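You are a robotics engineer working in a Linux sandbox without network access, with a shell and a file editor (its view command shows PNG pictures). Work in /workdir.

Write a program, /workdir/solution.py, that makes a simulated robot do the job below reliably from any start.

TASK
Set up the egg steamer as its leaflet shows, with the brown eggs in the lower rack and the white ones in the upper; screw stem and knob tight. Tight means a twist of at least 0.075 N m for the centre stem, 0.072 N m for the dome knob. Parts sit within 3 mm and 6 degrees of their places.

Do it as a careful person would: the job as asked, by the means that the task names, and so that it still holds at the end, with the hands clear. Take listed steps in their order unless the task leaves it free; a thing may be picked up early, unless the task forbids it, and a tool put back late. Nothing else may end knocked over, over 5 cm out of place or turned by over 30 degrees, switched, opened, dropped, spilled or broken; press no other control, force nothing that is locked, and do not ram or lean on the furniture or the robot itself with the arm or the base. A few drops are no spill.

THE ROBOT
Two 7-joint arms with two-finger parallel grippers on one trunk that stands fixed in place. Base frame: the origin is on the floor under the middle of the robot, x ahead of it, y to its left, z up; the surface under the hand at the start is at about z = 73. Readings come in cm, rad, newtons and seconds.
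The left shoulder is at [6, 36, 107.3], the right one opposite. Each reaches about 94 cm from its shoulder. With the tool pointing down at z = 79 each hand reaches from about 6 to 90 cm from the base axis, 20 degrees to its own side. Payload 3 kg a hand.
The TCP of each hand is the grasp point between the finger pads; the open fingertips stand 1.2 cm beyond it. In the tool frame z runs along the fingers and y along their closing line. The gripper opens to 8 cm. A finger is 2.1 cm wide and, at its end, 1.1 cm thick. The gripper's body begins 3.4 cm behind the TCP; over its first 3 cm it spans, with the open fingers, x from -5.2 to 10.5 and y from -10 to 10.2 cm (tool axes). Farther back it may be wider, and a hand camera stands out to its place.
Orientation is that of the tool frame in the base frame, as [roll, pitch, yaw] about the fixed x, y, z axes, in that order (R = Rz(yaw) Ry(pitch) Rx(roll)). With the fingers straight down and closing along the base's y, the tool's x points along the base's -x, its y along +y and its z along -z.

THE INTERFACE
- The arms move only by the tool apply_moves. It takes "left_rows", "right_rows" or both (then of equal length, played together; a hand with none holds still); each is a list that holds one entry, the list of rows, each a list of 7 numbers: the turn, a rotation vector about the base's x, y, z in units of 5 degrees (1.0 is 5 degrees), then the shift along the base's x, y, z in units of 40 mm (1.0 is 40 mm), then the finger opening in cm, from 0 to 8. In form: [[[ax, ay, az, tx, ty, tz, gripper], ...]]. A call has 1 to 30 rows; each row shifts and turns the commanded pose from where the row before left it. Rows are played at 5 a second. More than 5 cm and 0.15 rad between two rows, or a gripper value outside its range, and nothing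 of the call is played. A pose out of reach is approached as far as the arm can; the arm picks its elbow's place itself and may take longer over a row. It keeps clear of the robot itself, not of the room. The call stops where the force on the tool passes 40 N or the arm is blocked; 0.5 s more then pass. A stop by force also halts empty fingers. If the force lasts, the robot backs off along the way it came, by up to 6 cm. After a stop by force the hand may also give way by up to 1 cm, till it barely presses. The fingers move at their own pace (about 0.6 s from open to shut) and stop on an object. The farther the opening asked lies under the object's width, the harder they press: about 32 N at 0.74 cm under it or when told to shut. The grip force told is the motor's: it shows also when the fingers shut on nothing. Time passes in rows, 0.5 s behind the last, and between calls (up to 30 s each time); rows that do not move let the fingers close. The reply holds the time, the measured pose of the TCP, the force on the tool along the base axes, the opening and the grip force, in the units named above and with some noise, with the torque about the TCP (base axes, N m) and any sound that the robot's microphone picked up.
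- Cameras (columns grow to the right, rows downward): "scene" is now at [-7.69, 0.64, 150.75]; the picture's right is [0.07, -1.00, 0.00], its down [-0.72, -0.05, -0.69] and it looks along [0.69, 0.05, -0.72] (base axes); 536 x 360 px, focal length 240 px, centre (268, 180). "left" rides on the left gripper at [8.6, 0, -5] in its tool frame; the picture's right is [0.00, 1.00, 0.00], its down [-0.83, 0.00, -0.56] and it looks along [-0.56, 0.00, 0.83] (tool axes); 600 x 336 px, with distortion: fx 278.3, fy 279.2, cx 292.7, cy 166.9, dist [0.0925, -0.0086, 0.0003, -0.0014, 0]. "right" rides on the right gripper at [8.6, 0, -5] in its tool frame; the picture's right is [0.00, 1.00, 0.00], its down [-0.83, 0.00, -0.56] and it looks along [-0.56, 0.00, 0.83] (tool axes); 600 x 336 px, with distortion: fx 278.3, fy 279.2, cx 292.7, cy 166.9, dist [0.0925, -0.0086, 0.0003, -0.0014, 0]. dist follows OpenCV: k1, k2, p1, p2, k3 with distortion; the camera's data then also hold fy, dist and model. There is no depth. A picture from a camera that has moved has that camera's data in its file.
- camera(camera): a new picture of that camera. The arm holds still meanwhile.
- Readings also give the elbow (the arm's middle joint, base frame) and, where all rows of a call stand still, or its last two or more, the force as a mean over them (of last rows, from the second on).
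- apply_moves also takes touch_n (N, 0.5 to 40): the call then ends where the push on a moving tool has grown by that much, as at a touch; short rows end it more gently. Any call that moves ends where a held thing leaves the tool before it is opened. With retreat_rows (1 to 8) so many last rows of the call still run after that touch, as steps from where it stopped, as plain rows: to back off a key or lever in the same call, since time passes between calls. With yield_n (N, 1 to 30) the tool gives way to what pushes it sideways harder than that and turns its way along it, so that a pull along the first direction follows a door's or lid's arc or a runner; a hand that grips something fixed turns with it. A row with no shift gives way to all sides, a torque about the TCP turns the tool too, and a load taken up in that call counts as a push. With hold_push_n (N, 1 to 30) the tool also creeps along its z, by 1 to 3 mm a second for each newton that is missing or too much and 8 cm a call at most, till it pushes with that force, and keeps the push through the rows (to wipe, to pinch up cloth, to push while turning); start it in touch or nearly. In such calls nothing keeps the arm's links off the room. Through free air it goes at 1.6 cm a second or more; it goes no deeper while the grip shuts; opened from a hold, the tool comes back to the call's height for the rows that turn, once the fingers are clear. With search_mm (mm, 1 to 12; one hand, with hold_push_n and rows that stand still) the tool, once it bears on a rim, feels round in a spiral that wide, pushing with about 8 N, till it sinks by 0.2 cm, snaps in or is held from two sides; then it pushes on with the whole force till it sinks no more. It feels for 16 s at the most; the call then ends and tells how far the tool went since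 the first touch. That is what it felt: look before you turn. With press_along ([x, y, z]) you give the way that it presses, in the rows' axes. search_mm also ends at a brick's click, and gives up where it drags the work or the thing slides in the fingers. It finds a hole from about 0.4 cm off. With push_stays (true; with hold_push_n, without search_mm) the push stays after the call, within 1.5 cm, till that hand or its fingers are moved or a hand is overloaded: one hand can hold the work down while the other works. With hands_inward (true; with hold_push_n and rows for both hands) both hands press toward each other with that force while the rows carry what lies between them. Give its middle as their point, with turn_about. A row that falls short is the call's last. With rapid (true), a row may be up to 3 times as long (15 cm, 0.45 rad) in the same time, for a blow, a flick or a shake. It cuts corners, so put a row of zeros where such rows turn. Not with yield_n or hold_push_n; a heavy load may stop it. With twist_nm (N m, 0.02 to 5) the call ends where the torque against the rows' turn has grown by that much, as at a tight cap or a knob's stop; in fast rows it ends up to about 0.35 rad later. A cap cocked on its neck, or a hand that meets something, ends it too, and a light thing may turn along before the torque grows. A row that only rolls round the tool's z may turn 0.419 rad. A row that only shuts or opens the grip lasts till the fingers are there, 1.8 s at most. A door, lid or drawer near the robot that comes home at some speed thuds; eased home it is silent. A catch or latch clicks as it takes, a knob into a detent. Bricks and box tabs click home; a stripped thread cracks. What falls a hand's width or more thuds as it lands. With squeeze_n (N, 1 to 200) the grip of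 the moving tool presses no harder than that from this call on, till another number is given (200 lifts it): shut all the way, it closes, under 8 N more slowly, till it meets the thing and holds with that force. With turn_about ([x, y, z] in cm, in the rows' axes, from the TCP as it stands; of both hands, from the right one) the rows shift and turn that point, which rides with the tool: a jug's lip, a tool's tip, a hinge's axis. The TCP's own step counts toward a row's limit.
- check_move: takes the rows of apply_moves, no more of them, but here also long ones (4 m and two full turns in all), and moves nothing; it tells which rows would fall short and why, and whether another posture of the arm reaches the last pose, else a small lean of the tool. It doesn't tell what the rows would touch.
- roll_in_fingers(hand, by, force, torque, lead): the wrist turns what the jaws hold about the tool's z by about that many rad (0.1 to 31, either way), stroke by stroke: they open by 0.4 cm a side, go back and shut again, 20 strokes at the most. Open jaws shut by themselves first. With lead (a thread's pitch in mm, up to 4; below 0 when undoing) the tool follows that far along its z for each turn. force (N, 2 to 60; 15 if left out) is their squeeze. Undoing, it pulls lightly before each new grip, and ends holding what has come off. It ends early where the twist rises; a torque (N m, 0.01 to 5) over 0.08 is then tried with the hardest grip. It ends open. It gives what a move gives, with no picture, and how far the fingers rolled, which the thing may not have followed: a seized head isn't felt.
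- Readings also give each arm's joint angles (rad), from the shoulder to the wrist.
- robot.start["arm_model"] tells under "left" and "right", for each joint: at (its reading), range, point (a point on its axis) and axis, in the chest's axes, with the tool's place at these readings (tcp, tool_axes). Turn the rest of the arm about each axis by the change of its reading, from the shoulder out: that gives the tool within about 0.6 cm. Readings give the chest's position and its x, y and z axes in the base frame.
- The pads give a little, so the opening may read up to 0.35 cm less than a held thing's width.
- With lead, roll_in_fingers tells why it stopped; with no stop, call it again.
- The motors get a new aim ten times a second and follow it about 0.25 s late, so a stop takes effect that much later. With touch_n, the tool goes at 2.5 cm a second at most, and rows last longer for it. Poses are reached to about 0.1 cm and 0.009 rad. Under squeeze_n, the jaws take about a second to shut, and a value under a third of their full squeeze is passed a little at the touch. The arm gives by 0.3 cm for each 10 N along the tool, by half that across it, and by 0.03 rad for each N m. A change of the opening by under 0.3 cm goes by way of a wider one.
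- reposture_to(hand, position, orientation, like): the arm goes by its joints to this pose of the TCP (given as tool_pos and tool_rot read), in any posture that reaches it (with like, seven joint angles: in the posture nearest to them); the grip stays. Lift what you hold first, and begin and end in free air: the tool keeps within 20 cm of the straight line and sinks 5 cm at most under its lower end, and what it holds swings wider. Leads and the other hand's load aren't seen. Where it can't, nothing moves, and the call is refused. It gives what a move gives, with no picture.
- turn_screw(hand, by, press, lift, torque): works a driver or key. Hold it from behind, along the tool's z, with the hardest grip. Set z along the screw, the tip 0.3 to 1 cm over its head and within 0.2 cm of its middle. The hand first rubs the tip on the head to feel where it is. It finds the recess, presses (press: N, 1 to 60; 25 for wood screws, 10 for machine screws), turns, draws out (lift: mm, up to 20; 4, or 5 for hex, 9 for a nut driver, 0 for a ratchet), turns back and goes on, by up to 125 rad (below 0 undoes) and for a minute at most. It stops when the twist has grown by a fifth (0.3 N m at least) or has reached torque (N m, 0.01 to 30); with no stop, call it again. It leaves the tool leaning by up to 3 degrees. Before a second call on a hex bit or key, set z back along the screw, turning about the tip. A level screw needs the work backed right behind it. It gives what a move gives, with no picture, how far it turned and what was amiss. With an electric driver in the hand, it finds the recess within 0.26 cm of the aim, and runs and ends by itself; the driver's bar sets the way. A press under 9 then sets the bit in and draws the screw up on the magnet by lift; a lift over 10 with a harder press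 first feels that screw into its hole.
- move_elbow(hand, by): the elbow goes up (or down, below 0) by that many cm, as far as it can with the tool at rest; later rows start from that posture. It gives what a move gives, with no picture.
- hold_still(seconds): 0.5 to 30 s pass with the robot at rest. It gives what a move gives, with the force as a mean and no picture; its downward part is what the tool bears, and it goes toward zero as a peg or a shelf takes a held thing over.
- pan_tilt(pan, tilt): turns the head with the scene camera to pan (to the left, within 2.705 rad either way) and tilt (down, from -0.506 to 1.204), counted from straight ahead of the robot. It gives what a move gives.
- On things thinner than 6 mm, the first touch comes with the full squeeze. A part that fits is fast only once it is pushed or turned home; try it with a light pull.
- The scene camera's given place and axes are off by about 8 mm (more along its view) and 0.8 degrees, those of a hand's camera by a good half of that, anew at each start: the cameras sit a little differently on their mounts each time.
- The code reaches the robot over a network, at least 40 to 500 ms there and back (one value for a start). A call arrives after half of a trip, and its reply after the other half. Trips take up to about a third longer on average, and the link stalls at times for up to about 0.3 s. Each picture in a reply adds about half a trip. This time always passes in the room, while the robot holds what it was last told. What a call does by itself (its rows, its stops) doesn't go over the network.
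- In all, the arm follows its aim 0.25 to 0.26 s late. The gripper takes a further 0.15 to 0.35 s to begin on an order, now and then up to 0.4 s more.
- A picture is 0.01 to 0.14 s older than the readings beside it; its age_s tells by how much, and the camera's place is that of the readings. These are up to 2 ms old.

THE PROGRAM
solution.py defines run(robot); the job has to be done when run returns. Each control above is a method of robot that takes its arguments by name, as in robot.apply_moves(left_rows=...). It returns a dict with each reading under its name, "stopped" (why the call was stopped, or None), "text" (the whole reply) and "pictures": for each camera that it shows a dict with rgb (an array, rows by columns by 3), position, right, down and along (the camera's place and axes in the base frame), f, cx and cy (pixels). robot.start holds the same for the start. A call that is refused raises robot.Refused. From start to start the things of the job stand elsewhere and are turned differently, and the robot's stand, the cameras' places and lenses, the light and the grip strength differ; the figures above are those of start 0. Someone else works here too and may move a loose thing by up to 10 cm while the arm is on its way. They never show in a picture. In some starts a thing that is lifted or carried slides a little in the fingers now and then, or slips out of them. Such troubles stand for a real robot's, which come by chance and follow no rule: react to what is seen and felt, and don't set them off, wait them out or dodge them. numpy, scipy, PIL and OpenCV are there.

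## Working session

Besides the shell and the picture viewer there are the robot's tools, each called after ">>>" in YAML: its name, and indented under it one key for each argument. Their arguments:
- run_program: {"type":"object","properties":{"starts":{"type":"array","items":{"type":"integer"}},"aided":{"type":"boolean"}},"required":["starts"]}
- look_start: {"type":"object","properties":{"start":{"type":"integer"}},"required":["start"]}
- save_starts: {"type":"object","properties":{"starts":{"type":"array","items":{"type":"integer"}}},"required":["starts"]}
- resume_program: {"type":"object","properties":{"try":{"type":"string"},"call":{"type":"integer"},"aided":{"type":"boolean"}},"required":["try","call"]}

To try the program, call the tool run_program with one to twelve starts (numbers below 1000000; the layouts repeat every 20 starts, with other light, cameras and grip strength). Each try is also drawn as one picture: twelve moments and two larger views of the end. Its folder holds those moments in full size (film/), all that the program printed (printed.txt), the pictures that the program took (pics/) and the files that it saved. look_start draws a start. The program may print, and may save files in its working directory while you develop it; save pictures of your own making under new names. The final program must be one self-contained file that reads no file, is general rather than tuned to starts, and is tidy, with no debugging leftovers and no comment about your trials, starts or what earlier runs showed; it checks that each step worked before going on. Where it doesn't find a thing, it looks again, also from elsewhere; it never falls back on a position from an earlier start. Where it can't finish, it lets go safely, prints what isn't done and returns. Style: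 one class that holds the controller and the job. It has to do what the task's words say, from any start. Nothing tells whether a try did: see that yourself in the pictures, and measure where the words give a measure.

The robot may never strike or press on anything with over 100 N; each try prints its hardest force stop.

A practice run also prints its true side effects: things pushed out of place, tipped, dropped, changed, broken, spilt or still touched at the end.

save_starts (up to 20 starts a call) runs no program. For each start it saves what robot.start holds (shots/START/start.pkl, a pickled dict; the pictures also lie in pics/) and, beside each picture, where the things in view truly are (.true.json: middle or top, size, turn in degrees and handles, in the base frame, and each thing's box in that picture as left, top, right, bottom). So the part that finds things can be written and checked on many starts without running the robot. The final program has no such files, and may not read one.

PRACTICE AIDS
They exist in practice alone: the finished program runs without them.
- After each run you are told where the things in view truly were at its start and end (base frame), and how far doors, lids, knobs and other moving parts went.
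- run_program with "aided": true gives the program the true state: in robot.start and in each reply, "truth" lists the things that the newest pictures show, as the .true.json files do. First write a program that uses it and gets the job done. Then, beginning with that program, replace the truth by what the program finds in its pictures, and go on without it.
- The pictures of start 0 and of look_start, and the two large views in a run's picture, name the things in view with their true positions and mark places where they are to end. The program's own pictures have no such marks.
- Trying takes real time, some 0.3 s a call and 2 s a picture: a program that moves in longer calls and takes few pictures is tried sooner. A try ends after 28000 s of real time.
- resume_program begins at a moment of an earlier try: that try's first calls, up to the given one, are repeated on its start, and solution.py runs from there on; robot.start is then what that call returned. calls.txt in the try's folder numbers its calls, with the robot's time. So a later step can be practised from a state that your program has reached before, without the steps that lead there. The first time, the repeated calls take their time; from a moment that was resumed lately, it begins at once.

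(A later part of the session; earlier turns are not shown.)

```bash
cd /workdir && cat src/c_motion.py
```

```text
    # ------------------------------------------------------------------ moving

    def call(self, control, **arguments):
        """Use a control of the robot and keep its readings; a held part goes with the hand."""
        reply = getattr(self.robot, control)(**arguments)
        self.readings.update(reply)
        if self.grip:
            place, axes = self.pose(self.grip.hand)
            self.grip.part.pos, self.grip.part.rot = place + axes @ self.grip.pos, axes @ self.grip.rot
        return reply

    def pose(self, hand):
        return (np.array(self.readings[f'{hand}_tool_pos'], float),
                Rotation.from_euler('xyz', self.readings[f'{hand}_tool_rot']).as_matrix())

    def width(self, hand):
        return self.readings[f'{hand}_width']

    def rows_along(self, hand, poses, step, swing):
        rows, last = [], self.pose(hand)
        for pose in poses:
            for place, axes in poses_between(last, pose, step, swing):
                rows.append([*(np.degrees(turn_of(axes @ last[1].T)) / 5), *((place - last[0]) / 4)])
                last = place, axes
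        return rows

    def play(self, rows, still=0, **guards):
        """Play the rows of one hand or both. True if a guard ended them; any other stop is a setback."""
        count = max(map(len, rows.values())) + still
        padded = {hand: [[*map(float, row), self.openings[hand]] for row in own + [[0] * 6] * (count - len(own))]
                  for hand, own in rows.items()}
        for first in range(0, count, 30):
            reply = self.call('apply_moves', **guards,
                              **{f'{hand}_rows': [own[first:first + 30]] for hand, own in padded.items()})
            if self.grip and self.width(self.grip.hand) < self.grip.width - 0.4:
                raise RuntimeError(f'the {self.grip.part.kind} has left the fingers')
            if 'out of reach' in reply['text']:
                raise RuntimeError('a pose is out of reach')
            if reply['stopped'] and 'touch_n' not in guards and 'twist_nm' not in guards:
                raise RuntimeError(reply['stopped'])
            if reply['stopped']:
                return True
        return False

    def move(self, hand, *poses, step=4.0, swing=0.13, still=0, **guards):
        """Go through the poses. True if a guard ended the move before the last one."""
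        stopped = self.play({hand: self.rows_along(hand, poses, step, swing)}, still, **guards)
        if not stopped and np.linalg.norm(self.pose(hand)[0] - poses[-1][0]) > 1.0:
            raise RuntimeError(f'the {hand} hand does not reach {np.round(poses[-1][0])}')
        return stopped

    def shift(self, hand, vector, **options):
        place, axes = self.pose(hand)
        return self.move(hand, (place + vector, axes), **options)

    def trim(self, hand, pose, tolerance=0.06):
        """Take out what a move has left of its error."""
        for _ in range(3):
            place, axes = self.pose(hand)
            if np.linalg.norm(pose[0] - place) + 10 * np.linalg.norm(turn_of(pose[1] @ axes.T)) < tolerance + 0.04:
                return
            self.move(hand, pose, step=0.5, swing=0.03, still=1)

    def set_fingers(self, hand, opening, **guards):
        self.openings[hand] = float(opening)
        self.play({hand: []}, still=1, **guards)

    def look(self, hand):
        picture = self.call('camera', camera=hand)['pictures'][hand]
        return self.make_view(hand, picture, {each: (*self.pose(each), self.width(each)) for each in SIDE})

    def viewpoint(self, hand, target, distance, yaw, lean):
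        """The tool pose from which the hand's camera looks at target."""
        (mount, along), axes = self.sights[hand], tool_axes(yaw, lean)
        return target - axes @ (mount + distance * along), axes

    def obstacles(self, *without):
        return np.concatenate([np.zeros((0, 3))] + [surface(part.kind) @ part.rot.T + part.pos
                                                    for part in apart_from(self.parts, *without)])

    def clearance(self, pose, opening, points, grip=None):
        """Least distance from the points to a hand at that pose, and to what it grips."""
        points = points[(level_distance(points.T, pose[0][:, None]) < 22) & (points[:, 2] > pose[0][2] - 17)]
        gap = gap_to_boxes(points[points[:, 2] > pose[0][2] - 9], pose,
                           np.concatenate([HAND_BOXES, finger_boxes(opening)]))
        if grip:
            shape = surface(grip.part.kind)
            gap = min(gap, gap_to_boxes(points, (pose[0] + pose[1] @ grip.pos, pose[1] @ grip.rot),
                                        np.array([[shape.min(axis=0), shape.max(axis=0)]])))
        return gap

    def travel(self, hand, goal, still=1):
        """Go to a pose by the lowest way that keeps the hand and its load clear of the parts."""
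        start = self.pose(hand)
        grip = self.grip if self.grip and self.grip.hand == hand else None
        points = self.obstacles(grip and grip.part)
        opening = self.width(hand) if grip else max(self.width(hand), self.openings[hand])
        ends = [(pose[0], self.clearance(pose, opening, points, grip) - 0.3) for pose in (start, goal)]

        def is_free(route):
            return all(self.clearance(pose, opening, points, grip)
                       > min(2.0, *(gap + 0.15 * np.linalg.norm(pose[0] - end) for end, gap in ends))
                       for leg in zip([start] + route, route) for pose in poses_between(*leg, 2.5, 0.2))

        for height in np.arange(min(start[0][2], goal[0][2]), self.floor + 40, 3.0):
            route = [(np.append(place[:2], max(place[2], height)), axes) for place, axes in (start, goal)] + [goal]
            route = [pose for before, pose in zip([start] + route, route)
                     if np.linalg.norm(pose[0] - before[0]) + np.linalg.norm(pose[1] - before[1]) > 1e-3] or [goal]
            if is_free(route):
                break
        self.move(hand, *route, step=3.0 if grip else 4.5, swing=0.11 if grip else 0.14, still=still)

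    def park(self, hand):
        """Take an empty hand out of the way, and bring its arm back to the posture of the start."""
        pose = np.array([56.0, 46.0 * SIDE[hand], self.floor + 27]), tool_axes(0)
        if np.linalg.norm(self.pose(hand)[0] - pose[0]) > 2:
            self.travel(hand, pose, still=0)
        if self.is_twisted(hand):
            self.call('reposture_to', hand=hand, position=self.readings[f'{hand}_tool_pos'],
                      orientation=self.readings[f'{hand}_tool_rot'], like=self.postures[hand])

    def is_twisted(self, hand):
        return np.abs(np.subtract(self.readings[f'{hand}_joint angles'], self.postures[hand])[[0, 2]]).min() > 0.8

    def look_at(self, hand, target, distance, yaw, lean):
        self.travel(hand, self.viewpoint(hand, target, distance, yaw, lean), still=2)
        return self.look(hand)
```

```bash
cd /workdir && cat src/d_job.py
```

```text
    # ------------------------------------------------------------------ finding

    def survey(self):
        """Look over the table with both hands' cameras, calibrate them and find every part."""
        views = []
        for reach, side, distance in ((64, 20, 34), (60, 24, 40), (70, 16, 38)):
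            own = {hand: [] for hand in SIDE}
            for yaw, lean, farther in ((0, -10, 4), (-25, -10, 0), (-55, -15, -2), (-20, -34, -1), (55, -15, -2),
                                       (25, 5, 0)):
                self.play({hand: self.rows_along(hand, [self.viewpoint(
                    hand, np.array([reach, side * sign, self.floor + 1]), distance + farther, yaw, lean)], 4.5, 0.14)
                    for hand, sign in SIDE.items()}, still=2)
                for hand in SIDE:
                    own[hand].append(self.look(hand))
            marks = [self.calibrate(own[hand]) for hand in SIDE]
            views += own['left'] + own['right']
            if all(marks) and self.take_stock(views, sum(marks, [])):
                return
        raise RuntimeError('not all parts were found')

    def take_stock(self, views, marks):
        """List the parts round the large ones that are known already. True if all are there."""
        self.floor = np.median([mark.pos[2] for mark in marks])
        self.parts = []
        for mark in sorted(marks, key=lambda mark: -mark.share * mark.sighted):
            if all(level_distance(mark.pos, part.pos) > 8 for part in self.parts):
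                self.parts.append(mark)
        for kind, (count, _, rise) in STOCK.items():
            places = np.array([part.pos[:2] for part in self.parts])
            near = (places.min(axis=0) + places.max(axis=0)) / 2, np.ptp(places, axis=0) / 2 + 7
            for centre, half in (near, (WORK_CENTRE, WORK_HALF)):
                if len(self.all_of(kind)) < count:
                    self.parts += self.identify(views, kind, self.parts, count - len(self.all_of(kind)), centre, half)
            if len(self.all_of(kind)) < count:
                return False
            for part in self.all_of(kind):
                part.pos[2] = self.floor + rise
        groups = [([part], (0.3, 0.3, 0.005, 0.01, 0.01, 3 * (part.kind == 'rack'))) for part in self.parts]
        self.parts += [new_part('holder' if part.kind == 'stem' else 'cup', [*part.pos[:2], self.floor])
                       for part in self.parts if STOCK[part.kind][2]]
        self.fit(views, groups, self.parts, reaches=(3, 2, 2), calibrate=True)
        self.base = self.all_of('base')[0]
        self.base.placed = True
        return True

    def all_of(self, kind):
        return [part for part in self.parts if part.kind == kind]

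    def steamer(self):
        """The base with all that has been put on it."""
        return [self.base] + [part for part in apart_from(self.parts, self.base) if part.placed]

    def on_axis(self, height):
        return self.base.pos + height * UP

    def hand_for(self, part):
        return 'left' if part.pos[1] > self.base.pos[1] else 'right'

    def is_still_there(self, view, part):
        trial = Record(**vars(part))
        self.fit([view], [([trial], (0.3, 0.3, 0.1, 0.1, 0.1, 2 * (part.kind == 'rack')))],
                 apart_from(self.parts, part), reaches=(7, 4, 2.5))
        self.note('there', part, trial)
        return trial.share > 0.45 and np.linalg.norm(trial.pos - part.pos) < 0.4 and self.colour_fits([view], trial)

    def find_again(self, hand, part):
        """Look from several sides for a part that is not where it was, and measure it anew."""
        others, views = apart_from(self.parts, part), []
        self.park(OTHER[hand])
        self.openings[hand] = 8.0
        target = np.append(np.clip(part.pos[:2], np.subtract(WORK_CENTRE, WORK_HALF) + 14,
                                   np.add(WORK_CENTRE, WORK_HALF) - 14), self.floor + 2)
        for distance, half in ((32, (14, 14)), (42, (25, 36))):
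            views += [self.look_at(hand, target, distance, yaw - 15 * SIDE[hand], lean)
                      for yaw, lean in ((-45, -12), (0, -28), (45, -12))]
            found = self.identify(views, part.kind, others, 1, target[:2], half)
            if found:
                part.pos, part.rot = found[0].pos, found[0].rot
                return
        raise RuntimeError(f'the {part.kind} is not to be seen')

    # ------------------------------------------------------------------ handling

    def grip_pose(self, part, yaw, side=0):
        style = GRIPS[part.kind]
        axes = tool_axes(yaw, style.lean)
        if part.kind not in EGG_TONES:
            axes = righting(part.rot[:, 2]).T @ axes
        place = part.pos + style.height * part.rot[:, 2] + (part.kind == 'riser') * side * RISER_RADIUS * axes[:, 1]
        return backed_off((place, axes), style.back)

    def choose_grip(self, hand, part, yaw):
        """The grip near that yaw which leaves the hand the most room: its merit and its pose."""
        points, style = self.obstacles(part), GRIPS[part.kind]
        choices = []
        for change in range(-60, 61, 5):
            pose = self.grip_pose(part, yaw + change, SIDE[hand])
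            room = min(self.clearance(backed_off(pose, distance), style.opening, points) for distance in (0, 2, 5))
            choices.append((min(room, 1.5) - abs(change) / 400, pose))
        return max(choices, key=lambda choice: choice[0])

    def fetch(self, hand, part, yaw):
        """Pick a part up, after a last look at it from close by."""
        if self.grip:
            return
        style, other = GRIPS[part.kind], self.pose(OTHER[hand])[0]
        if level_distance(other, part.pos) < 30 or level_distance(other, self.base.pos) < 17:
            self.park(OTHER[hand])
        if self.is_twisted(hand):
            self.park(hand)
        for _ in range(3):
            pose = self.choose_grip(hand, part, yaw)[1]
            self.openings[hand] = style.opening
            self.travel(hand, backed_off(pose, 6), still=2)
            if self.is_still_there(self.look(hand), part):
                break
            self.find_again(hand, part)
        else:
            raise RuntimeError(f'the {part.kind} is not seen from close by')
        if self.move(hand, pose, step=0.5, still=1, touch_n=4):
            raise RuntimeError(f'the hand met something on its way to the {part.kind}')
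        self.trim(hand, pose)
        self.set_fingers(hand, 0, squeeze_n=style.squeeze)
        self.note('took', 0, part.kind)
        if abs(self.width(hand) - style.width) > 0.4:
            raise RuntimeError(f'the fingers did not shut on the {part.kind}')
        place, axes = self.pose(hand)
        self.grip = Record(hand=hand, part=part, width=self.width(hand), source=(place, axes),
                           pos=(part.pos - place) @ axes, rot=axes.T @ part.rot)
        self.grip.pos[1] -= (pose[0] - place) @ axes[:, 1]
        part.placed = False
        self.shift(hand, style.lift * UP, step=1.0)

    def carry_pose(self, foot, yaw, tilt=0.0):
        """The pose that stands the held part at foot, with the hand heading yaw and both tipped back by tilt."""
        axes = self.pose(self.grip.hand)[1]
        axes = righting(axes @ self.grip.rot[:, 2]) @ axes
        axes = about_z(yaw) @ turn([0, -np.radians(tilt), 0]) @ about_z(-yaw_of(axes)) @ axes
        return foot - axes @ self.grip.pos, axes

    def watch(self, hand, height):
        """Stand an empty hand where its camera sees the steamer's axis at that height from the side."""
        self.openings[hand] = 8.0
        self.travel(hand, self.viewpoint(hand, self.on_axis(height), 34, -65 * SIDE[hand], 25))

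    def measure_load(self, cameras, sway=0.01):
        """Measure how the held part sits in the fingers and where the steamer is under it."""
        grip = self.grip
        views = [self.look(camera) for camera in cameras]
        groups = [([grip.part], (0.3, 0.3, 0.3, sway, sway, 3 * (grip.part.kind == 'rack'))),
                  (self.steamer(), (0.2, 0.2, 0.01, 0.01, 0.01, 0.01))]
        before = Record(**vars(grip.part))
        self.fit(views, groups, self.parts, reaches=(12, 8, 5, 3, 2, 2))
        self.note('load', before, grip.part)
        place, axes = self.pose(grip.hand)
        grip.pos, grip.rot = (grip.part.pos - place) @ axes, axes.T @ grip.part.rot

    def aim(self, cameras, pose, sway=0.01):
        """Bring the held part to where pose() wants it, correcting by what the cameras see."""
        hand = self.grip.hand
        for _ in range(3):
            self.measure_load(cameras, sway)
            place, axes = self.pose(hand)
            wanted = pose()
            self.trim(hand, wanted, 0.03)
            if np.linalg.norm(wanted[0] - place) < 0.4 and np.linalg.norm(turn_of(wanted[1] @ axes.T)) < 0.04:
                return

    def lower(self, height, step, force=3.0):
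        """Lower the held part's foot to that height over the base's foot. True if it touched on the way."""
        touched = self.shift(self.grip.hand, (height - self.load_height()) * UP, step=step, still=1, touch_n=force)
        self.note('lower', height, touched)
        return touched

    def load_height(self):
        return self.grip.part.pos[2] - self.base.pos[2]

    def thread_on(self, above, past):
        """Lower the held part from one height to another; where it stands on an edge, try a little beside."""
        hand = self.grip.hand
        aimed = self.pose(hand)
        hops = [radius * heading(angle) for radius, count in ((0.0, 1), (0.18, 6), (0.36, 10))
                for angle in np.arange(count) * 360 / count]
        for hop in hops:
            if hop.any():
                self.shift(hand, (above - self.load_height()) * UP, step=0.4)
                self.trim(hand, (np.append((aimed[0] + hop)[:2], self.pose(hand)[0][2]), aimed[1]), 0.0)
            if not self.lower(past - 0.1, 0.12) or self.load_height() < past:
                return
        raise RuntimeError(f'the {self.grip.part.kind} does not go on')

    def seat(self, height, slack, force=3.0):
        """Set the held part down where it should come to rest at that height."""
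        if self.load_height() > height + 1.0:
            self.lower(height + 0.6, 0.4, 2 * force)
        self.lower(height - slack, 0.12, force)
        if self.load_height() > height + slack:
            raise RuntimeError(f'the {self.grip.part.kind} stands {self.load_height() - height:.1f} cm high')

    def let_go(self, opening=None):
        grip, self.grip = self.grip, None
        self.set_fingers(grip.hand, opening or GRIPS[grip.part.kind].opening)
        self.shift(grip.hand, 1.0 * UP, step=0.5)
        self.move(grip.hand, backed_off(self.pose(grip.hand), 5), step=1.5, still=2)

    def inspect(self, views, part, foot, sway):
        """Measure a part that has been put in. It is placed if it stands upright at foot."""
        part.pos, part.rot = foot.copy(), about_z(yaw_of(part.rot))
        self.fit(views, [([part], (0.3, 0.3, 0.3, sway, sway, 3 * (part.kind == 'rack'))),
                         (apart_from(self.steamer(), part), (0.2, 0.2, 0.01, 0.01, 0.01, 0.01))],
                 self.parts, reaches=(9, 6, 4, 2.5, 2))
        self.note('inspect', foot, part)

    # ------------------------------------------------------------------ screwing

    def wrist_room(self, hand, sense):
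        """How many degrees the wrist can still roll; sense 1 tightens and -1 undoes."""
        (low, high), angle = self.wrist_ranges[hand], self.readings[f'{hand}_joint angles'][6]
        return max(np.degrees(angle - low if sense * SIDE[hand] > 0 else high - angle) - 12, 0)

    def roll(self, hand, degrees, rate=23.5, **guards):
        """Turn the tool about its own z (above 0 tightens), rate degrees a row. True if a guard ended it."""
        count = max(int(np.ceil(abs(degrees) / rate)), 1)
        row = [*(self.pose(hand)[1][:, 2] * degrees / count / 5), 0, 0, 0]
        return self.play({hand: [row] * count}, **guards)

    def twist(self, hand):
        """The torque (N m) against tightening, as the mean of several readings."""
        return np.mean([self.call('hold_still', seconds=0.5)[f'{hand}_moment'][2] for _ in range(4)])

    def wind_back(self, hand, part, squeeze):
        """Let go of a threaded part, turn the wrist back by whole sixths of a turn and take hold again."""
        self.set_fingers(hand, GRIPS[part.kind].width + 1.0)
        self.roll(hand, -60 * (self.wrist_room(hand, -1) // 60))
        self.trim(hand, self.grip_pose(part, yaw_of(self.pose(hand)[1])))
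        self.set_fingers(hand, 0, squeeze_n=squeeze)
        if abs(self.width(hand) - GRIPS[part.kind].width) > 0.4:
            raise RuntimeError(f'the fingers did not shut on the {part.kind}')

    def start_thread(self, light):
        """Turn the held part onto its thread, and make sure by a light pull that the thread has taken."""
        hand, part = self.grip.hand, self.grip.part
        self.set_fingers(hand, 0, squeeze_n=light)
        self.roll(hand, -self.wrist_room(hand, -1), yield_n=1.5)
        self.note('back', 0, 0)
        self.lower(self.load_height() - 0.3, 0.08, 2.0)
        stopped = self.roll(hand, self.wrist_room(hand, 1), 15, twist_nm=0.06, yield_n=1.5)
        self.note('first', stopped, 0)
        height = self.load_height()
        if not self.shift(hand, 0.4 * UP, step=0.06, touch_n=2):
            raise RuntimeError(f'the thread of the {part.kind} has not taken')
        self.note('pull', height, 0)
        part.pos, part.rot = self.on_axis(height), np.eye(3)
        self.grip = None

    def tighten(self, hand, part, firm):
        """Turn on slowly with a firm grip, then test the twist. True if it is safely over the one asked for."""
        self.wind_back(hand, part, firm)
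        stopped = self.roll(hand, 40, 2, twist_nm=0.2)
        self.note('home', 0, stopped)
        self.wind_back(hand, part, firm)
        twist = self.twist(hand)
        self.note('twist', twist, 0)
        stopped = self.roll(hand, 30, 1, twist_nm=max(TESTED_TWIST - twist, 0.03))
        self.note('slow', 0, stopped)
        return stopped

    def screw_home(self, hand, part, seat, light, firm):
        """Run a part down with a light grip that slips before harm is done, then tighten it."""
        for stroke in range(16):
            self.wind_back(hand, part, light)
            self.note('grip', stroke, 0)
            sweep = self.wrist_room(hand, 1)
            stopped = self.roll(hand, sweep, 20, twist_nm=0.05, yield_n=1.5)
            self.note('stroke', sweep, stopped)
            part.pos[2] = max(part.pos[2] - PITCH * sweep / 360, self.on_axis(seat)[2])
            if stopped and self.tighten(hand, part, firm):
                break
        else:
            raise RuntimeError(f'the {part.kind} does not get tight')
        self.note('tight', 0, hand)
        self.set_fingers(hand, GRIPS[part.kind].opening)
        self.shift(hand, 6 * UP, step=1.5)
        self.roll(hand, yaw_of(self.pose(hand)[1]) + 30 * SIDE[hand], still=2)

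    # ------------------------------------------------------------------ the leaflet's steps

    def fit_stem(self):
        stem = self.all_of('stem')[0]
        hand = self.hand_for(stem)
        cameras, yaw = (hand, OTHER[hand]), -30 * SIDE[hand]
        self.fetch(hand, stem, yaw)
        self.travel(hand, self.carry_pose(self.on_axis(STUD_TOP + 2.5), yaw))
        self.move(hand, self.carry_pose(self.on_axis(STUD_TOP + 0.7), yaw), step=1.0)
        self.watch(OTHER[hand], 9)
        self.aim(cameras, lambda: self.carry_pose(self.on_axis(STUD_TOP + 0.5), yaw), sway=2)
        self.thread_on(STUD_TOP + 0.3, STUD_TOP - 0.35)
        self.seat(STEM_SEAT + 0.4, 0.3)
        self.start_thread(12)
        self.screw_home(hand, stem, STEM_SEAT, 12, 30)
        self.inspect([self.look(camera) for camera in cameras], stem, self.on_axis(STEM_SEAT), 1)
        stem.placed = True

    def fit_rack(self, height):
        rack = min((part for part in self.all_of('rack') if not part.placed), key=lambda part: part.pos[0])
        hand = self.hand_for(rack)
        cameras, usual = (hand, OTHER[hand]), -45 * SIDE[hand]
        self.fetch(hand, rack, usual - wrap(yaw_of(self.base.rot) - yaw_of(rack.rot), 90) / 2)

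        def above(foot):
            turned = yaw_of(rack.rot) - yaw_of(self.pose(hand)[1])
            return self.carry_pose(self.on_axis(foot), usual + wrap(yaw_of(self.base.rot) - turned - usual, 90))

        self.travel(hand, above(STEM_TOP + 1.5))
        self.watch(OTHER[hand], 18)
        self.aim(cameras, lambda: above(STEM_TOP + 0.6), sway=3)
        self.thread_on(STEM_TOP + 0.3, STEM_TOP - 0.6)
        self.lower(STEM_SHOULDER + 0.2, 0.4, 6)
        self.thread_on(STEM_SHOULDER + 0.2, STEM_SHOULDER - 1.2)
        self.seat(height, 0.3)
        self.let_go()
        self.inspect([self.look(camera) for camera in cameras], rack, self.on_axis(height), 2)
        rack.placed = True

    def fit_egg(self, egg, rack, nest, hand, yaw):
        def above(rise):
            return self.carry_pose(rack.pos + rack.rot[:, :2] @ nest + (rise - EGG_SINK) * UP, yaw)

        self.park(OTHER[hand])
        self.fetch(hand, egg, -45 * SIDE[hand])
        self.travel(hand, backed_off(above(2.5), 4), still=0)
        self.move(hand, above(2.5), above(1.5), step=1.2, still=2)
        self.aim([hand], lambda: above(1.0))
        self.seat(rack.pos[2] - self.base.pos[2] - EGG_SINK, 0.4, force=2.0)
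        self.let_go()
        egg.placed = True

    def fill_rack(self, kind):
        rack = max((part for part in self.all_of('rack') if part.placed), key=lambda part: part.pos[2])
        nests = sorted(NESTS, key=lambda nest: (rack.rot[:, :2] @ nest)[1])
        for hand, pair in (('right', nests[:2]), ('left', nests[2:])):
            for nest in sorted(pair, key=lambda nest: -(rack.rot[:, :2] @ nest)[0]):
                out = rack.rot[:, :2] @ nest
                yaw = SIDE[hand] * max(np.degrees(np.arctan2(abs(out[1]), out[0])) - 180, -115)
                egg = max((part for part in self.all_of(kind) if not part.placed),
                          key=lambda part: self.choose_grip(hand, part, -45 * SIDE[hand])[0])
                self.fit_egg(egg, rack, nest, hand, yaw)
        views = [self.look_at('left', rack.pos + 2 * UP, 26, yaw, 5) for yaw in (-75, -10, 50)]
        for egg in self.all_of(kind):
            self.inspect(views, egg, egg.pos, 6)

    def fit_riser(self):
        riser = self.all_of('riser')[0]
        hand = self.hand_for(riser)
        cameras, yaw = (hand, OTHER[hand]), wrap(yaw_of(self.base.rot), 90)
        self.fetch(hand, riser, -30 * SIDE[hand])

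        def tipped(rise, tilt):
            offset = RISER_RADIUS * ((np.cos(np.radians(tilt)) - 1) * heading(yaw) + np.sin(np.radians(tilt)) * UP)
            return self.carry_pose(self.on_axis(LEDGE + rise) + offset, yaw, tilt)

        self.travel(hand, self.carry_pose(self.on_axis(STEM_TOP + 4), yaw))
        self.watch(OTHER[hand], 18)
        self.move(hand, self.carry_pose(self.on_axis(STEM_TOP - 5), yaw), step=2.0, still=2)
        self.measure_load(cameras, sway=8)
        stem = surface('stem') + self.all_of('stem')[0].pos
        tilt = next((tilt for tilt in range(6, 18) if self.clearance(tipped(0, tilt), 1, stem) > 0.3), 18)
        self.note('tilt', tilt, 0)
        self.move(hand, tipped(8, tilt), step=1.5, swing=0.05, still=2)
        self.aim(cameras, lambda: tipped(6, tilt), sway=3)
        self.move(hand, tipped(1.5, tilt), step=0.4, still=2, touch_n=3)
        self.aim(cameras, lambda: tipped(1.0, tilt), sway=2)
        self.lower(self.load_height() - 1.3, 0.1, 2.0)
        self.measure_load(cameras, sway=2)
        self.let_go()
        self.inspect([self.look(camera) for camera in cameras], riser, self.on_axis(LEDGE), 3)
        riser.placed = True

    def fit_dome(self):
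        dome = self.all_of('dome')[0]
        hand = self.hand_for(dome)
        cameras, yaw = (hand, OTHER[hand]), -30 * SIDE[hand]
        entry = STEM_TOP - 7.1
        self.fetch(hand, dome, yaw)
        self.travel(hand, self.carry_pose(self.on_axis(STEM_TOP + 2.5), yaw))
        self.watch(OTHER[hand], 20)
        self.move(hand, self.carry_pose(self.on_axis(entry + 3.5), yaw), step=1.5, still=2)
        self.aim(cameras, lambda: self.carry_pose(self.on_axis(entry + 0.6), yaw))
        self.thread_on(entry + 0.4, entry - 0.6)
        self.seat(UPPER_SEAT, 0.3)
        self.let_go()
        self.inspect([self.look(camera) for camera in cameras], dome, self.on_axis(UPPER_SEAT), 0.01)
        dome.placed = True

    def fit_knob(self):
        knob = self.all_of('knob')[0]
        hand = self.hand_for(knob)
        cameras, yaw = (hand, OTHER[hand]), -30 * SIDE[hand]
        self.fetch(hand, knob, yaw)
        self.travel(hand, self.carry_pose(self.on_axis(STEM_TOP + 2.5), yaw))
        self.move(hand, self.carry_pose(self.on_axis(STEM_TOP + 0.8), yaw), step=1.0)
        self.watch(OTHER[hand], 20)
        self.aim(cameras, lambda: self.carry_pose(self.on_axis(STEM_TOP + 0.5), yaw))
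        self.lower(STEM_TOP - 0.6, 0.08)
        self.start_thread(6)
        self.screw_home(hand, knob, KNOB_SEAT, 6, 12)
        self.inspect([self.look(camera) for camera in cameras], knob, self.on_axis(KNOB_SEAT), 0.01)
        knob.placed = True

    def orient_base(self):
        hand = 'left'
        self.openings[hand] = 8.0
        yaw = self.read_base_yaw([self.look_at(hand, self.on_axis(4), 30, -10, 15)])
        self.note('yaw', yaw, 0)
        if yaw is not None:
            self.base.rot = about_z(yaw)

    def note(self, *_):
        pass
```

```bash
cd /workdir && cat dev/tail_dev.py dev/f1.py dev/f2.py dev/ed.py dev/off.py dev/t7.py dev/mont.py; ls runs | tail -8
```

```text
import pickle, time, os
KIND={'steamer base':'base','egg rack':'rack','brown egg':'brown','white egg':'white','riser ring':'riser','steamer dome':'dome','centre stem':'stem','dome knob':'knob'}
def r2(x,n=2): return np.round(np.array(x,float),n).tolist()
PROBE=0
class Dev(SteamerJob):
    n=0; ncall=0; save=True; truth={}; hard=0
    def call(self, control, **a):
        r=super().call(control, **a); self.ncall+=1
        for h in SIDE:
            if h+'_rows' in a: self.lasthand=h
        if control=='camera':
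            self.n+=1
            if r.get('truth'): self.truth=r['truth']
            keep={k:v for k,v in self.readings.items() if k not in('pictures','truth','arm_model')}
            if self.save: pickle.dump(dict(pic=r['pictures'][a['camera']],camera=a['camera'],truth=r.get('truth'),last=keep,mounts=self.mounts,parts=[dict(vars(p)) for p in self.parts],floor=self.floor),open(f'v{self.n:03d}.pkl','wb'))
        else:
            ex=[x for x in r['text'].split('\n') if not x.startswith(('left_','right_','chest','head','clock')) and 'joints allow' not in x and 'as much as was asked' not in x and 'amount asked' not in x]
            if ex: print('   !',self.ncall,control,[x[:200] for x in ex])
        return r
    def true(self,p):
        T=[t for t in self.truth if KIND.get(t['name'])==p.kind]
        if not T: return ''
        c=p.pos+p.rot[:,2]*{'base':2.85,'rack':3.2,'riser':3.55,'dome':4.15,'stem':8.05,'knob':1.0}.get(p.kind,2.8)
        t=min(T,key=lambda t:np.linalg.norm(t['centre']-c))
        return f"err{r2(c-t['centre'],1)} T(tilt {t['tilt']} yaw {t['yaw']+90:.0f} foot {t['foot_top_z'][0]})"
    def note(self,tag,a,b):
        h=self.grip.hand if self.grip else self.lasthand if hasattr(self,'lasthand') else 'left'; self.lasthand=h
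        head=f"[{self.ncall} v{self.n} t{self.readings['clock']:.0f}] {tag}"
        if tag=='tight' and PROBE:
            for k in range(PROBE):
                self.roll(b,1.0,1.0); print('   probe yaw %.1f Mz %.3f w %.2f'%(yaw_of(self.pose(b)[1]),self.twist(b),self.width(b)))
        if tag in('there','load'):
            print(head,b.kind,'d',r2(b.pos-a.pos),'tilt %.1f yaw %.0f sh %.2f/%d'%(tilt_of(b.rot),yaw_of(b.rot),b.share,b.sighted),self.true(b),'| base',r2(self.base.pos) if tag=='load' else self.true(a),'%.2f'%getattr(self.base,'share',0) if tag=='load' else '')
        elif tag=='inspect':
            print(head,b.kind,'d',r2(b.pos-a),'tilt %.1f yaw %.0f sh %.2f/%d'%(tilt_of(b.rot),yaw_of(b.rot),b.share,b.sighted),self.true(b),'| base',r2(self.base.pos),self.true(self.base))
        else:
            R=self.readings
            print(head,None if a is None else r2(a,3),b,'h %.2f'%self.load_height() if self.grip else '','p',R[h+'_tool_pos'],'yaw %.0f'%yaw_of(self.pose(h)[1]),'F',R[h+'_force'],'Mz',R[h+'_moment'][2],'w',R[h+'_width'],R[h+'_finger_force'])
    def mark(self,name):
        print(f'=== {name} done at call {self.ncall} t {self.readings["clock"]} cpu {time.process_time():.0f} q',r2(self.readings['left_joint angles'],1),r2(self.readings['right_joint angles'],1))
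        d={k:v for k,v in vars(self).items() if k not in('robot','truth')}
        d['readings']={k:v for k,v in d['readings'].items() if k not in('pictures','truth')}
        pickle.dump(d,open(f'state_{name}.pkl','wb'))
def begin(robot):
    if STATE is None: return Dev(robot)
    j=Dev.__new__(Dev); j.__dict__.update(pickle.loads(STATE)); j.robot=robot; j.readings.update(robot.start); return j
def run(robot):
    j=begin(robot)
    steps=[('survey',j.survey),('stem',lambda:(j.fit_stem(),j.orient_base())),('rack1',lambda:j.fit_rack(LEDGE)),('brown',lambda:j.fill_rack('brown')),
           ('riser',j.fit_riser),('rack2',lambda:j.fit_rack(UPPER_SEAT)),('white',lambda:j.fill_rack('white')),('dome',j.fit_dome),('knob',j.fit_knob)]
    for k,(name,step) in enumerate(steps):
        if k<getattr(j,'next',0): continue
        step(); j.next=k+1; j.mark(name)
PROBE=4
def run(robot):
    j=begin(robot)
    steps=[('survey',j.survey),('stem',lambda:(j.fit_stem(),j.orient_base())),('rack1',lambda:j.fit_rack(LEDGE)),('brown',lambda:j.fill_rack('brown')),
           ('riser',j.fit_riser),('rack2',lambda:j.fit_rack(UPPER_SEAT)),('white',lambda:j.fill_rack('white')),('dome',j.fit_dome),('knob',j.fit_knob)]
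    for k,(name,step) in enumerate(steps):
        if k<getattr(j,'next',0): continue
        step(); j.next=k+1; j.mark(name)
def sub(path, old, new, cnt=1):
    path='/workdir/src/'+path
    s=open(path).read(); assert s.count(old)>=1,(path,old); open(path,'w').write(s.replace(old,new) if cnt==0 else s.replace(old,new,cnt))
def between(path, a, b, new):
    path='/workdir/src/'+path
    s=open(path).read(); i=s.index(a); k=s.index(b,i) if b else len(s); open(path,'w').write(s[:i]+new+s[k:])
"""offline helpers"""
import pickle,glob,json,sys,time,numpy as np,cv2
src=''.join(open(f).read() for f in sorted(glob.glob('/workdir/src/[a-y]_*.py')))
exec(compile(src,'src','exec'))
np.set_printoptions(precision=3,suppress=True,linewidth=200)
def job():
    j=SteamerJob.__new__(SteamerJob); j.mounts={c:np.zeros(6) for c in('left','right','scene')}; return j
def hands_of(l):
    return {h:(np.array(l[h+'_tool_pos'],float),Rotation.from_euler('xyz',l[h+'_tool_rot']).as_matrix(),l[h+'_width']) for h in('left','right')}
def load(j,f):
    d=pickle.load(open(f,'rb')); hs=hands_of(d['last']); pos=np.array(d['pic']['position'])
    cam=d.get('camera') or ('scene' if pos[2]>140 else min(hs,key=lambda h:np.linalg.norm(hs[h][0]+hs[h][1]@[8.6,0,-5]-pos)))
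    v=j.make_view(cam,d['pic'],hs); v.rgb=d['pic']['rgb']; v.name=f.split('/')[-1]; v.data=d; return v
KIND={'steamer base':'base','egg rack':'rack','brown egg':'brown','white egg':'white','riser ring':'riser','steamer dome':'dome','centre stem':'stem','dome knob':'knob'}
def layout():
    P=[new_part('base',[69,4.5,74.2]),new_part('stem',[70,19.5,74.5]),new_part('knob',[59,19.5,74.2]),new_part('riser',[72.6,36,74.2]),new_part('dome',[55.4,36,74.2]),new_part('rack',[55.6,-28.3,74.2]),new_part('rack',[72.4,-28.3,74.2])]
    O=[new_part('holder',[70,19.5,74.2])]
    for k,y in(('brown',-8.9),('white',-15.7)):
        for x in(53.5,60.5,67.5,74.5): P.append(new_part(k,[x,y,74.6])); O.append(new_part('cup',[x,y,74.2]))
    return P,O
def draw(j,v,parts,others=(),sc=2,reach=2):
    im=cv2.resize(np.ascontiguousarray(v.rgb[:,:,::-1]),None,fx=sc,fy=sc,interpolation=cv2.INTER_CUBIC)
    for p in parts:
        if p.kind in('cup','holder'): continue
        P,px,n,t=j.visible_outline(v,p,list(parts)+list(others))
        if not len(P): continue
        g,s=j.find_edges(v,px,n,t,reach)
        for q,gg,ss in zip(px,g,s):
            col=(255,0,255) if ss==0 else (0,255,0) if abs(gg)<.9 else (0,0,255)
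            cv2.circle(im,tuple(np.rint(((q+.5)*sc-.5)*16).astype(int)),14,col,-1,cv2.LINE_AA,4)
    if v.camera!='scene': im=np.ascontiguousarray(im[::-1,::-1])
    cv2.putText(im,v.name,(4,14),0,.5,(0,0,255),1)
    return im
def mont(ims,cols=2,out='/workdir/dev/v.png'):
    H=max(i.shape[0] for i in ims);W=max(i.shape[1] for i in ims)
    ims=[np.pad(i,((0,H-i.shape[0]),(0,W-i.shape[1]),(0,0))) for i in ims]
    while len(ims)%cols: ims.append(ims[0]*0)
    cv2.imwrite(out,np.vstack([np.hstack(ims[i:i+cols]) for i in range(0,len(ims),cols)]))
def tilt(p): return np.degrees(np.arccos(np.clip(p.rot[2,2],-1,1)))
def yaw(p): return np.degrees(np.arctan2(p.rot[1,0],p.rot[0,0]))
def truth_parts(T):
    out=[]
    for t in T:
        k=KIND.get(t['name'])
        if k:
            p=new_part(k,t['centre'][:2]+[t['foot_top_z'][0]],t['yaw']+90); p.t=t; out.append(p)
    return out
def views_of(j,d): return [load(j,f) for f in sorted(glob.glob(f'/workdir/runs/{d}/v*.pkl'))]
def job():
    j=SteamerJob.__new__(SteamerJob); j.mounts={c:np.zeros(6) for c in('left','right','scene')}; j.parts=[]; j.floor=74.0; j.grip=None; j.base=None; return j
from off import *
import sys
run,idx,kind=sys.argv[1],[int(x) for x in sys.argv[2].split(',')],sys.argv[3]
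j=job(); V=[load(j,f'/workdir/runs/{run}/v{i:03d}.pkl') for i in idx]
d=V[-1].data; j.mounts=d['mounts']; j.floor=d['floor']; j.parts=[Record(**p) for p in d['parts']]; j.base=j.all_of('base')[0]
hand=V[0].camera
p=min(j.all_of(kind),key=lambda p:np.linalg.norm(p.pos-V[0].hands[hand][0]))
sway=float(sys.argv[4]); b=p.pos.copy()
j.fit(V,[([p],(.3,.3,.3,sway,sway,3*(kind=='rack'))),(apart_from(j.steamer(),p),(.2,.2,.01,.01,.01,.01))],j.parts,reaches=(12,8,5,3,2,2))
print(p.pos,p.pos-b,tilt(p),p.share,p.sighted,j.base.pos)
ims=[draw(j,v,[p]+apart_from(j.steamer(),p),j.parts,sc=3) for v in V]
out=[]
for v,im in zip(V,ims):
    c=(v.size-1-j.project(v,p.pos+float(sys.argv[5])*UP))*3; x=int(np.clip(c[0]-450,0,900)); y=int(np.clip(c[1]-400,0,208)); out.append(im[y:y+800,x:x+900])
mont(out,2)
import sys,cv2,numpy as np,pickle
# usage: mont.py out scale cols files...
out,sc,cols=sys.argv[1],float(sys.argv[2]),int(sys.argv[3])
ims=[]
for f in sys.argv[4:]:
    crop=None
    if ':' in f: f,c=f.split(':'); crop=[int(x) for x in c.split(',')]
    im=pickle.load(open(f,'rb'))['pic']['rgb'][:,:,::-1] if f.endswith('pkl') else cv2.imread(f)
    if im.shape[:2]==(336,600): im=im[::-1,::-1]
    if crop: im=im[crop[1]:crop[3],crop[0]:crop[2]]
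    im=cv2.resize(im,None,fx=sc,fy=sc,interpolation=cv2.INTER_CUBIC)
    cv2.putText(im,f.split('/')[-1],(4,14),0,0.5,(0,0,255),1)
    ims.append(im)
H=max(i.shape[0] for i in ims);W=max(i.shape[1] for i in ims)
ims=[np.pad(i,((0,H-i.shape[0]),(0,W-i.shape[1]),(0,0))) for i in ims]
while len(ims)%cols: ims.append(ims[0]*0)
cv2.imwrite(out,np.vstack([np.hstack(ims[i:i+cols]) for i in range(0,len(ims),cols)]))
019_start7
019_start9
020_start5
021_start5
022_start5
023_start5
024_start0
024_start5
```

```bash
cd /workdir && cut -c1-260 runs/024_start5/printed.txt | head -150
```

```text
=== survey done at call 18 t 15.2 cpu 37 q [0.4, 0.0, 0.1, 2.4, -0.1, 0.7, 0.9] [0.0, -0.1, 0.2, 2.5, 0.1, 0.7, -0.2]
[20 v13 t48] there stem d [0.03, -0.02, 0.09] tilt 0.0 yaw -0 sh 0.86/111 err[0.0, 0.0, 0.2] T(tilt 0 yaw 0 foot 74.5) | base err[-0.0, 0.0, 0.1] T(tilt 0 yaw 0 foot 74.5) 
[25 v13 t56] took 0.0 stem  p [69.96, 19.58, 87.58] yaw -30 F [-0.2, -0.5, 0.5] Mz 0.0 w 1.33 21.2
[31 v15 t63] load stem d [-0.02, -0.03, -0.29] tilt 0.2 yaw 0 sh 0.87/166 err[0.1, 0.1, -0.2] T(tilt 0 yaw 0 foot 80.5) | base [69.05, 4.51, 74.22] 0.78
[35 v15 t70] lower 5.15 False h 5.23 p [68.95, 4.44, 92.81] yaw -30 F [0.5, 0.1, -0.8] Mz -0.02 w 1.33 20.6
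[36 v15 t72] lower 4.7 True h 4.73 p [69.0, 4.52, 92.31] yaw -30 F [-3.3, 1.6, -1.9] Mz -0.03 w 1.33 21.5
[38 v15 t75] back 0.0 0 h 4.80 p [69.02, 4.49, 92.38] yaw 77 F [-2.8, 2.1, 0.0] Mz -0.02 w 1.31 11.5
[39 v15 t76] lower 4.5 True h 4.80 p [69.02, 4.49, 92.38] yaw 77 F [-3.4, 1.6, 0.0] Mz -0.02 w 1.34 11.7
[40 v15 t81] first 0.0 0 h 4.94 p [69.23, 4.14, 92.52] yaw -220 F [-3.5, 3.2, 0.7] Mz 0.0 w 1.34 11.8
[41 v15 t83] pull 4.941 0 h 4.93 p [69.24, 4.1, 92.51] yaw -220 F [-3.0, 2.3, -0.4] Mz -0.01 w 1.34 12.2
[46 v15 t91] grip 0.0 0  p [69.07, 4.45, 92.22] yaw 20 F [0.5, -2.9, -1.2] Mz 0.03 w 1.32 12.2
[47 v15 t94] stroke 243.524 False  p [68.81, 4.38, 92.2] yaw -223 F [-3.1, 1.8, 0.1] Mz 0.0 w 1.32 12.5
[53 v15 t103] grip 1.0 0  p [69.06, 4.43, 92.13] yaw 17 F [0.2, -2.8, -0.1] Mz 0.01 w 1.32 12.1
[54 v15 t107] stroke 240.717 False  p [68.8, 4.43, 92.09] yaw -223 F [1.1, 1.8, -0.2] Mz 0.02 w 1.31 12.0
[60 v15 t116] grip 2.0 0  p [69.08, 4.46, 92.11] yaw 17 F [0.7, -2.8, 0.6] Mz 0.0 w 1.32 12.3
[61 v15 t120] stroke 240.488 False  p [68.79, 4.46, 92.07] yaw -224 F [-1.4, 2.9, -0.8] Mz -0.01 w 1.32 12.2
[67 v15 t129] grip 3.0 0  p [69.0, 4.44, 92.02] yaw 17 F [0.0, -3.2, -0.7] Mz 0.0 w 1.34 11.5
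[68 v15 t132] stroke 240.373 False  p [68.88, 4.4, 91.95] yaw -224 F [-1.6, 1.6, 0.0] Mz 0.01 w 1.34 11.7
[74 v15 t141] grip 4.0 0  p [69.1, 4.47, 92.03] yaw 17 F [0.5, -0.3, 0.4] Mz -0.03 w 1.33 11.9
[75 v15 t144] stroke 240.602 True  p [68.91, 4.47, 91.97] yaw -148 F [0.2, 0.0, -0.1] Mz -0.01 w 1.33 12.7
[82 v15 t158] home 0.0 False  p [69.18, 4.61, 91.93] yaw -7 F [-1.1, 1.9, 0.1] Mz 0.08 w 1.34 20.7
[92 v15 t170] twist -0.015 0  p [69.06, 4.47, 91.95] yaw 53 F [1.9, -1.9, -0.3] Mz -0.05 w 1.31 21.2
[93 v15 t176] slow 0.0 True  p [69.03, 4.5, 91.95] yaw 41 F [0.0, -0.4, 0.1] Mz -0.06 w 1.3 20.3
[93 v15 t176] tight 0.0 left  p [69.03, 4.5, 91.95] yaw 41 F [0.0, -0.4, 0.1] Mz -0.06 w 1.3 20.3
[98 v17 t180] inspect stem d [0.21, 0.16, -0.04] tilt 0.0 yaw -0 sh 0.89/211 err[0.1, -0.0, -0.1] T(tilt 0 yaw -3 foot 78.8) | base [69.27, 4.65, 74.23] err[0.1, -0.0, 0.1] T(tilt 0 yaw -3 foot 74.2)
[100 v18 t182] yaw -4.0 0  p [56.47, 6.85, 94.99] yaw -10 F [-0.3, 0.5, -0.2] Mz 0.0 w 7.95 0.1
=== stem done at call 100 t 182.5 cpu 38 q [0.5, 0.2, 0.1, 2.3, -0.2, 0.5, 0.5] [0.1, 0.1, 0.3, 2.2, 0.5, 0.5, -1.2]
[103 v19 t188] there rack d [0.06, 0.04, -0.02] tilt 0.1 yaw 0 sh 0.67/592 err[0.1, 0.1, -0.0] T(tilt 0 yaw 0 foot 74.2) | base err[0.0, 0.1, 0.0] T(tilt 0 yaw 0 foot 74.2) 
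[108 v19 t197] took 0.0 rack  p [55.27, -28.5, 80.24] yaw 47 F [0.1, 0.7, -0.4] Mz -0.05 w 2.28 20.7
[113 v21 t206] load rack d [-0.0, -0.05, -0.03] tilt 0.4 yaw -4 sh 0.63/1177 err[0.1, -0.0, 0.0] T(tilt 0 yaw -4 foot 96.4) | base [69.23, 4.63, 74.22] 0.90
[118 v23 t210] load rack d [-0.01, 0.04, -0.09] tilt 0.3 yaw -4 sh 0.64/1179 err[0.0, 0.0, -0.1] T(tilt 0 yaw -4 foot 95.6) | base [69.22, 4.65, 74.22] 0.89
[122 v23 t218] lower 20.0 False h 19.94 p [68.83, 4.38, 100.32] yaw 43 F [-0.7, 0.3, -0.1] Mz 0.01 w 2.28 20.6
[123 v23 t220] lower 18.3 False h 18.28 p [68.91, 4.37, 98.66] yaw 43 F [0.2, 0.6, -0.4] Mz 0.04 w 2.28 21.0
[124 v23 t223] lower 16.8 False h 16.93 p [68.87, 4.36, 97.31] yaw 43 F [0.7, 0.8, -0.5] Mz 0.0 w 2.28 20.6
[125 v23 t230] lower 5.6 False h 5.59 p [68.88, 4.36, 85.97] yaw 43 F [-0.3, 0.2, -0.6] Mz 0.0 w 2.28 21.2
[126 v23 t233] lower 4.7 True h 4.86 p [68.9, 4.41, 85.24] yaw 43 F [0.3, -0.1, 0.3] Mz -0.01 w 2.28 21.5
[131 v25 t237] inspect rack d [-0.0, -0.02, -0.02] tilt 0.6 yaw -4 sh 0.74/870 err[-0.0, -0.1, -0.0] T(tilt 0 yaw -4 foot 79.2) | base [69.23, 4.61, 74.22] err[0.0, -0.1, 0.1] T(tilt 0 yaw -3 foot 74.2)
=== rack1 done at call 131 t 236.6 cpu 40 q [0.3, -0.1, -0.2, 2.2, 0.5, 0.8, -1.3] [0.6, 0.6, 0.0, 1.8, 2.5, 0.2, -2.6]
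[134 v26 t247] there brown d [-0.04, -0.05, 0.01] tilt 0.0 yaw 0 sh 0.95/97 err[-0.0, 0.0, 0.0] T(tilt 0 yaw 0 foot 74.6) | base err[0.0, 0.0, 0.0] T(tilt 0 yaw 0 foot 74.6) 
[139 v26 t255] took 0.0 brown  p [53.38, -8.99, 78.09] yaw 60 F [1.2, -0.4, 1.4] Mz 0.01 w 4.18 9.5
[143 v27 t262] load brown d [0.0, -0.13, 0.02] tilt 0.2 yaw 55 sh 0.81/80 err[0.1, -0.1, 0.0] T(tilt 0 yaw 55 foot 79.5) | base [69.22, 4.71, 74.19] 0.79
[147 v28 t266] load brown d [0.03, 0.14, -0.03] tilt 0.2 yaw 55 sh 0.74/85 err[0.0, 0.0, -0.0] T(tilt 0 yaw 55 foot 79.1) | base [69.23, 4.74, 74.18] 0.79
[151 v28 t273] lower 3.479 True h 4.00 p [72.17, 1.36, 81.66] yaw 115 F [0.2, -0.4, -0.7] Mz -0.02 w 4.15 9.8
[156 v29 t283] there brown d [-0.02, -0.04, -0.01] tilt 0.0 yaw 0 sh 0.91/100 err[-0.0, 0.0, 0.0] T(tilt 0 yaw 0 foot 74.6) | base err[0.0, 0.1, 0.0] T(tilt 0 yaw 0 foot 74.6) 
[161 v29 t291] took 0.0 brown  p [60.49, -9.03, 78.13] yaw 80 F [0.0, -0.4, -0.1] Mz 0.03 w 4.11 10.0
[165 v30 t297] load brown d [-0.08, -0.02, 0.03] tilt 0.1 yaw -39 sh 0.81/81 err[-0.1, 0.1, 0.1] T(tilt 0 yaw -39 foot 79.4) | base [69.3, 4.75, 74.17] 0.80
[169 v31 t301] load brown d [0.01, 0.0, 0.0] tilt 0.4 yaw -39 sh 0.84/82 err[-0.1, 0.0, 0.1] T(tilt 1 yaw -39 foot 79.0) | base [69.33, 4.77, 74.17] 0.81
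[173 v31 t307] lower 3.479 True h 4.03 p [65.97, 1.85, 81.68] yaw 41 F [-1.5, 0.4, -0.8] Mz 0.01 w 4.11 10.3
[179 v32 t321] there brown d [0.02, -0.08, 0.04] tilt 0.0 yaw 0 sh 0.92/98 err[0.0, 0.0, 0.1] T(tilt 0 yaw 0 foot 74.6) | base err[0.0, 0.1, 0.0] T(tilt 0 yaw 0 foot 74.6) 
Traceback (most recent call last):
  File "solution.py", line 1198, in run
    step(); j.next=k+1; j.mark(name)
    ~~~~^^
  File "solution.py", line 1194, in <lambda>
    steps=[('survey',j.survey),('stem',lambda:(j.fit_stem(),j.orient_base())),('rack1',lambda:j.fit_rack(LEDGE)),('brown',lambda:j.fill_rack('brown')),
                                                                                                                                 ~~~~~~~~~~~^^^^^^^^^
  File "solution.py", line 1071, in fill_rack
    self.fit_egg(egg, rack, nest, hand, yaw)
    ~~~~~~~~~~~~^^^^^^^^^^^^^^^^^^^^^^^^^^^^
  File "solution.py", line 1054, in fit_egg
    self.fetch(hand, egg, -45 * SIDE[hand])
    ~~~~~~~~~~^^^^^^^^^^^^^^^^^^^^^^^^^^^^^
  File "solution.py", line 845, in fetch
    raise RuntimeError(f'the hand met something on its way to the {part.kind}')
RuntimeError: the hand met something on its way to the brown
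```

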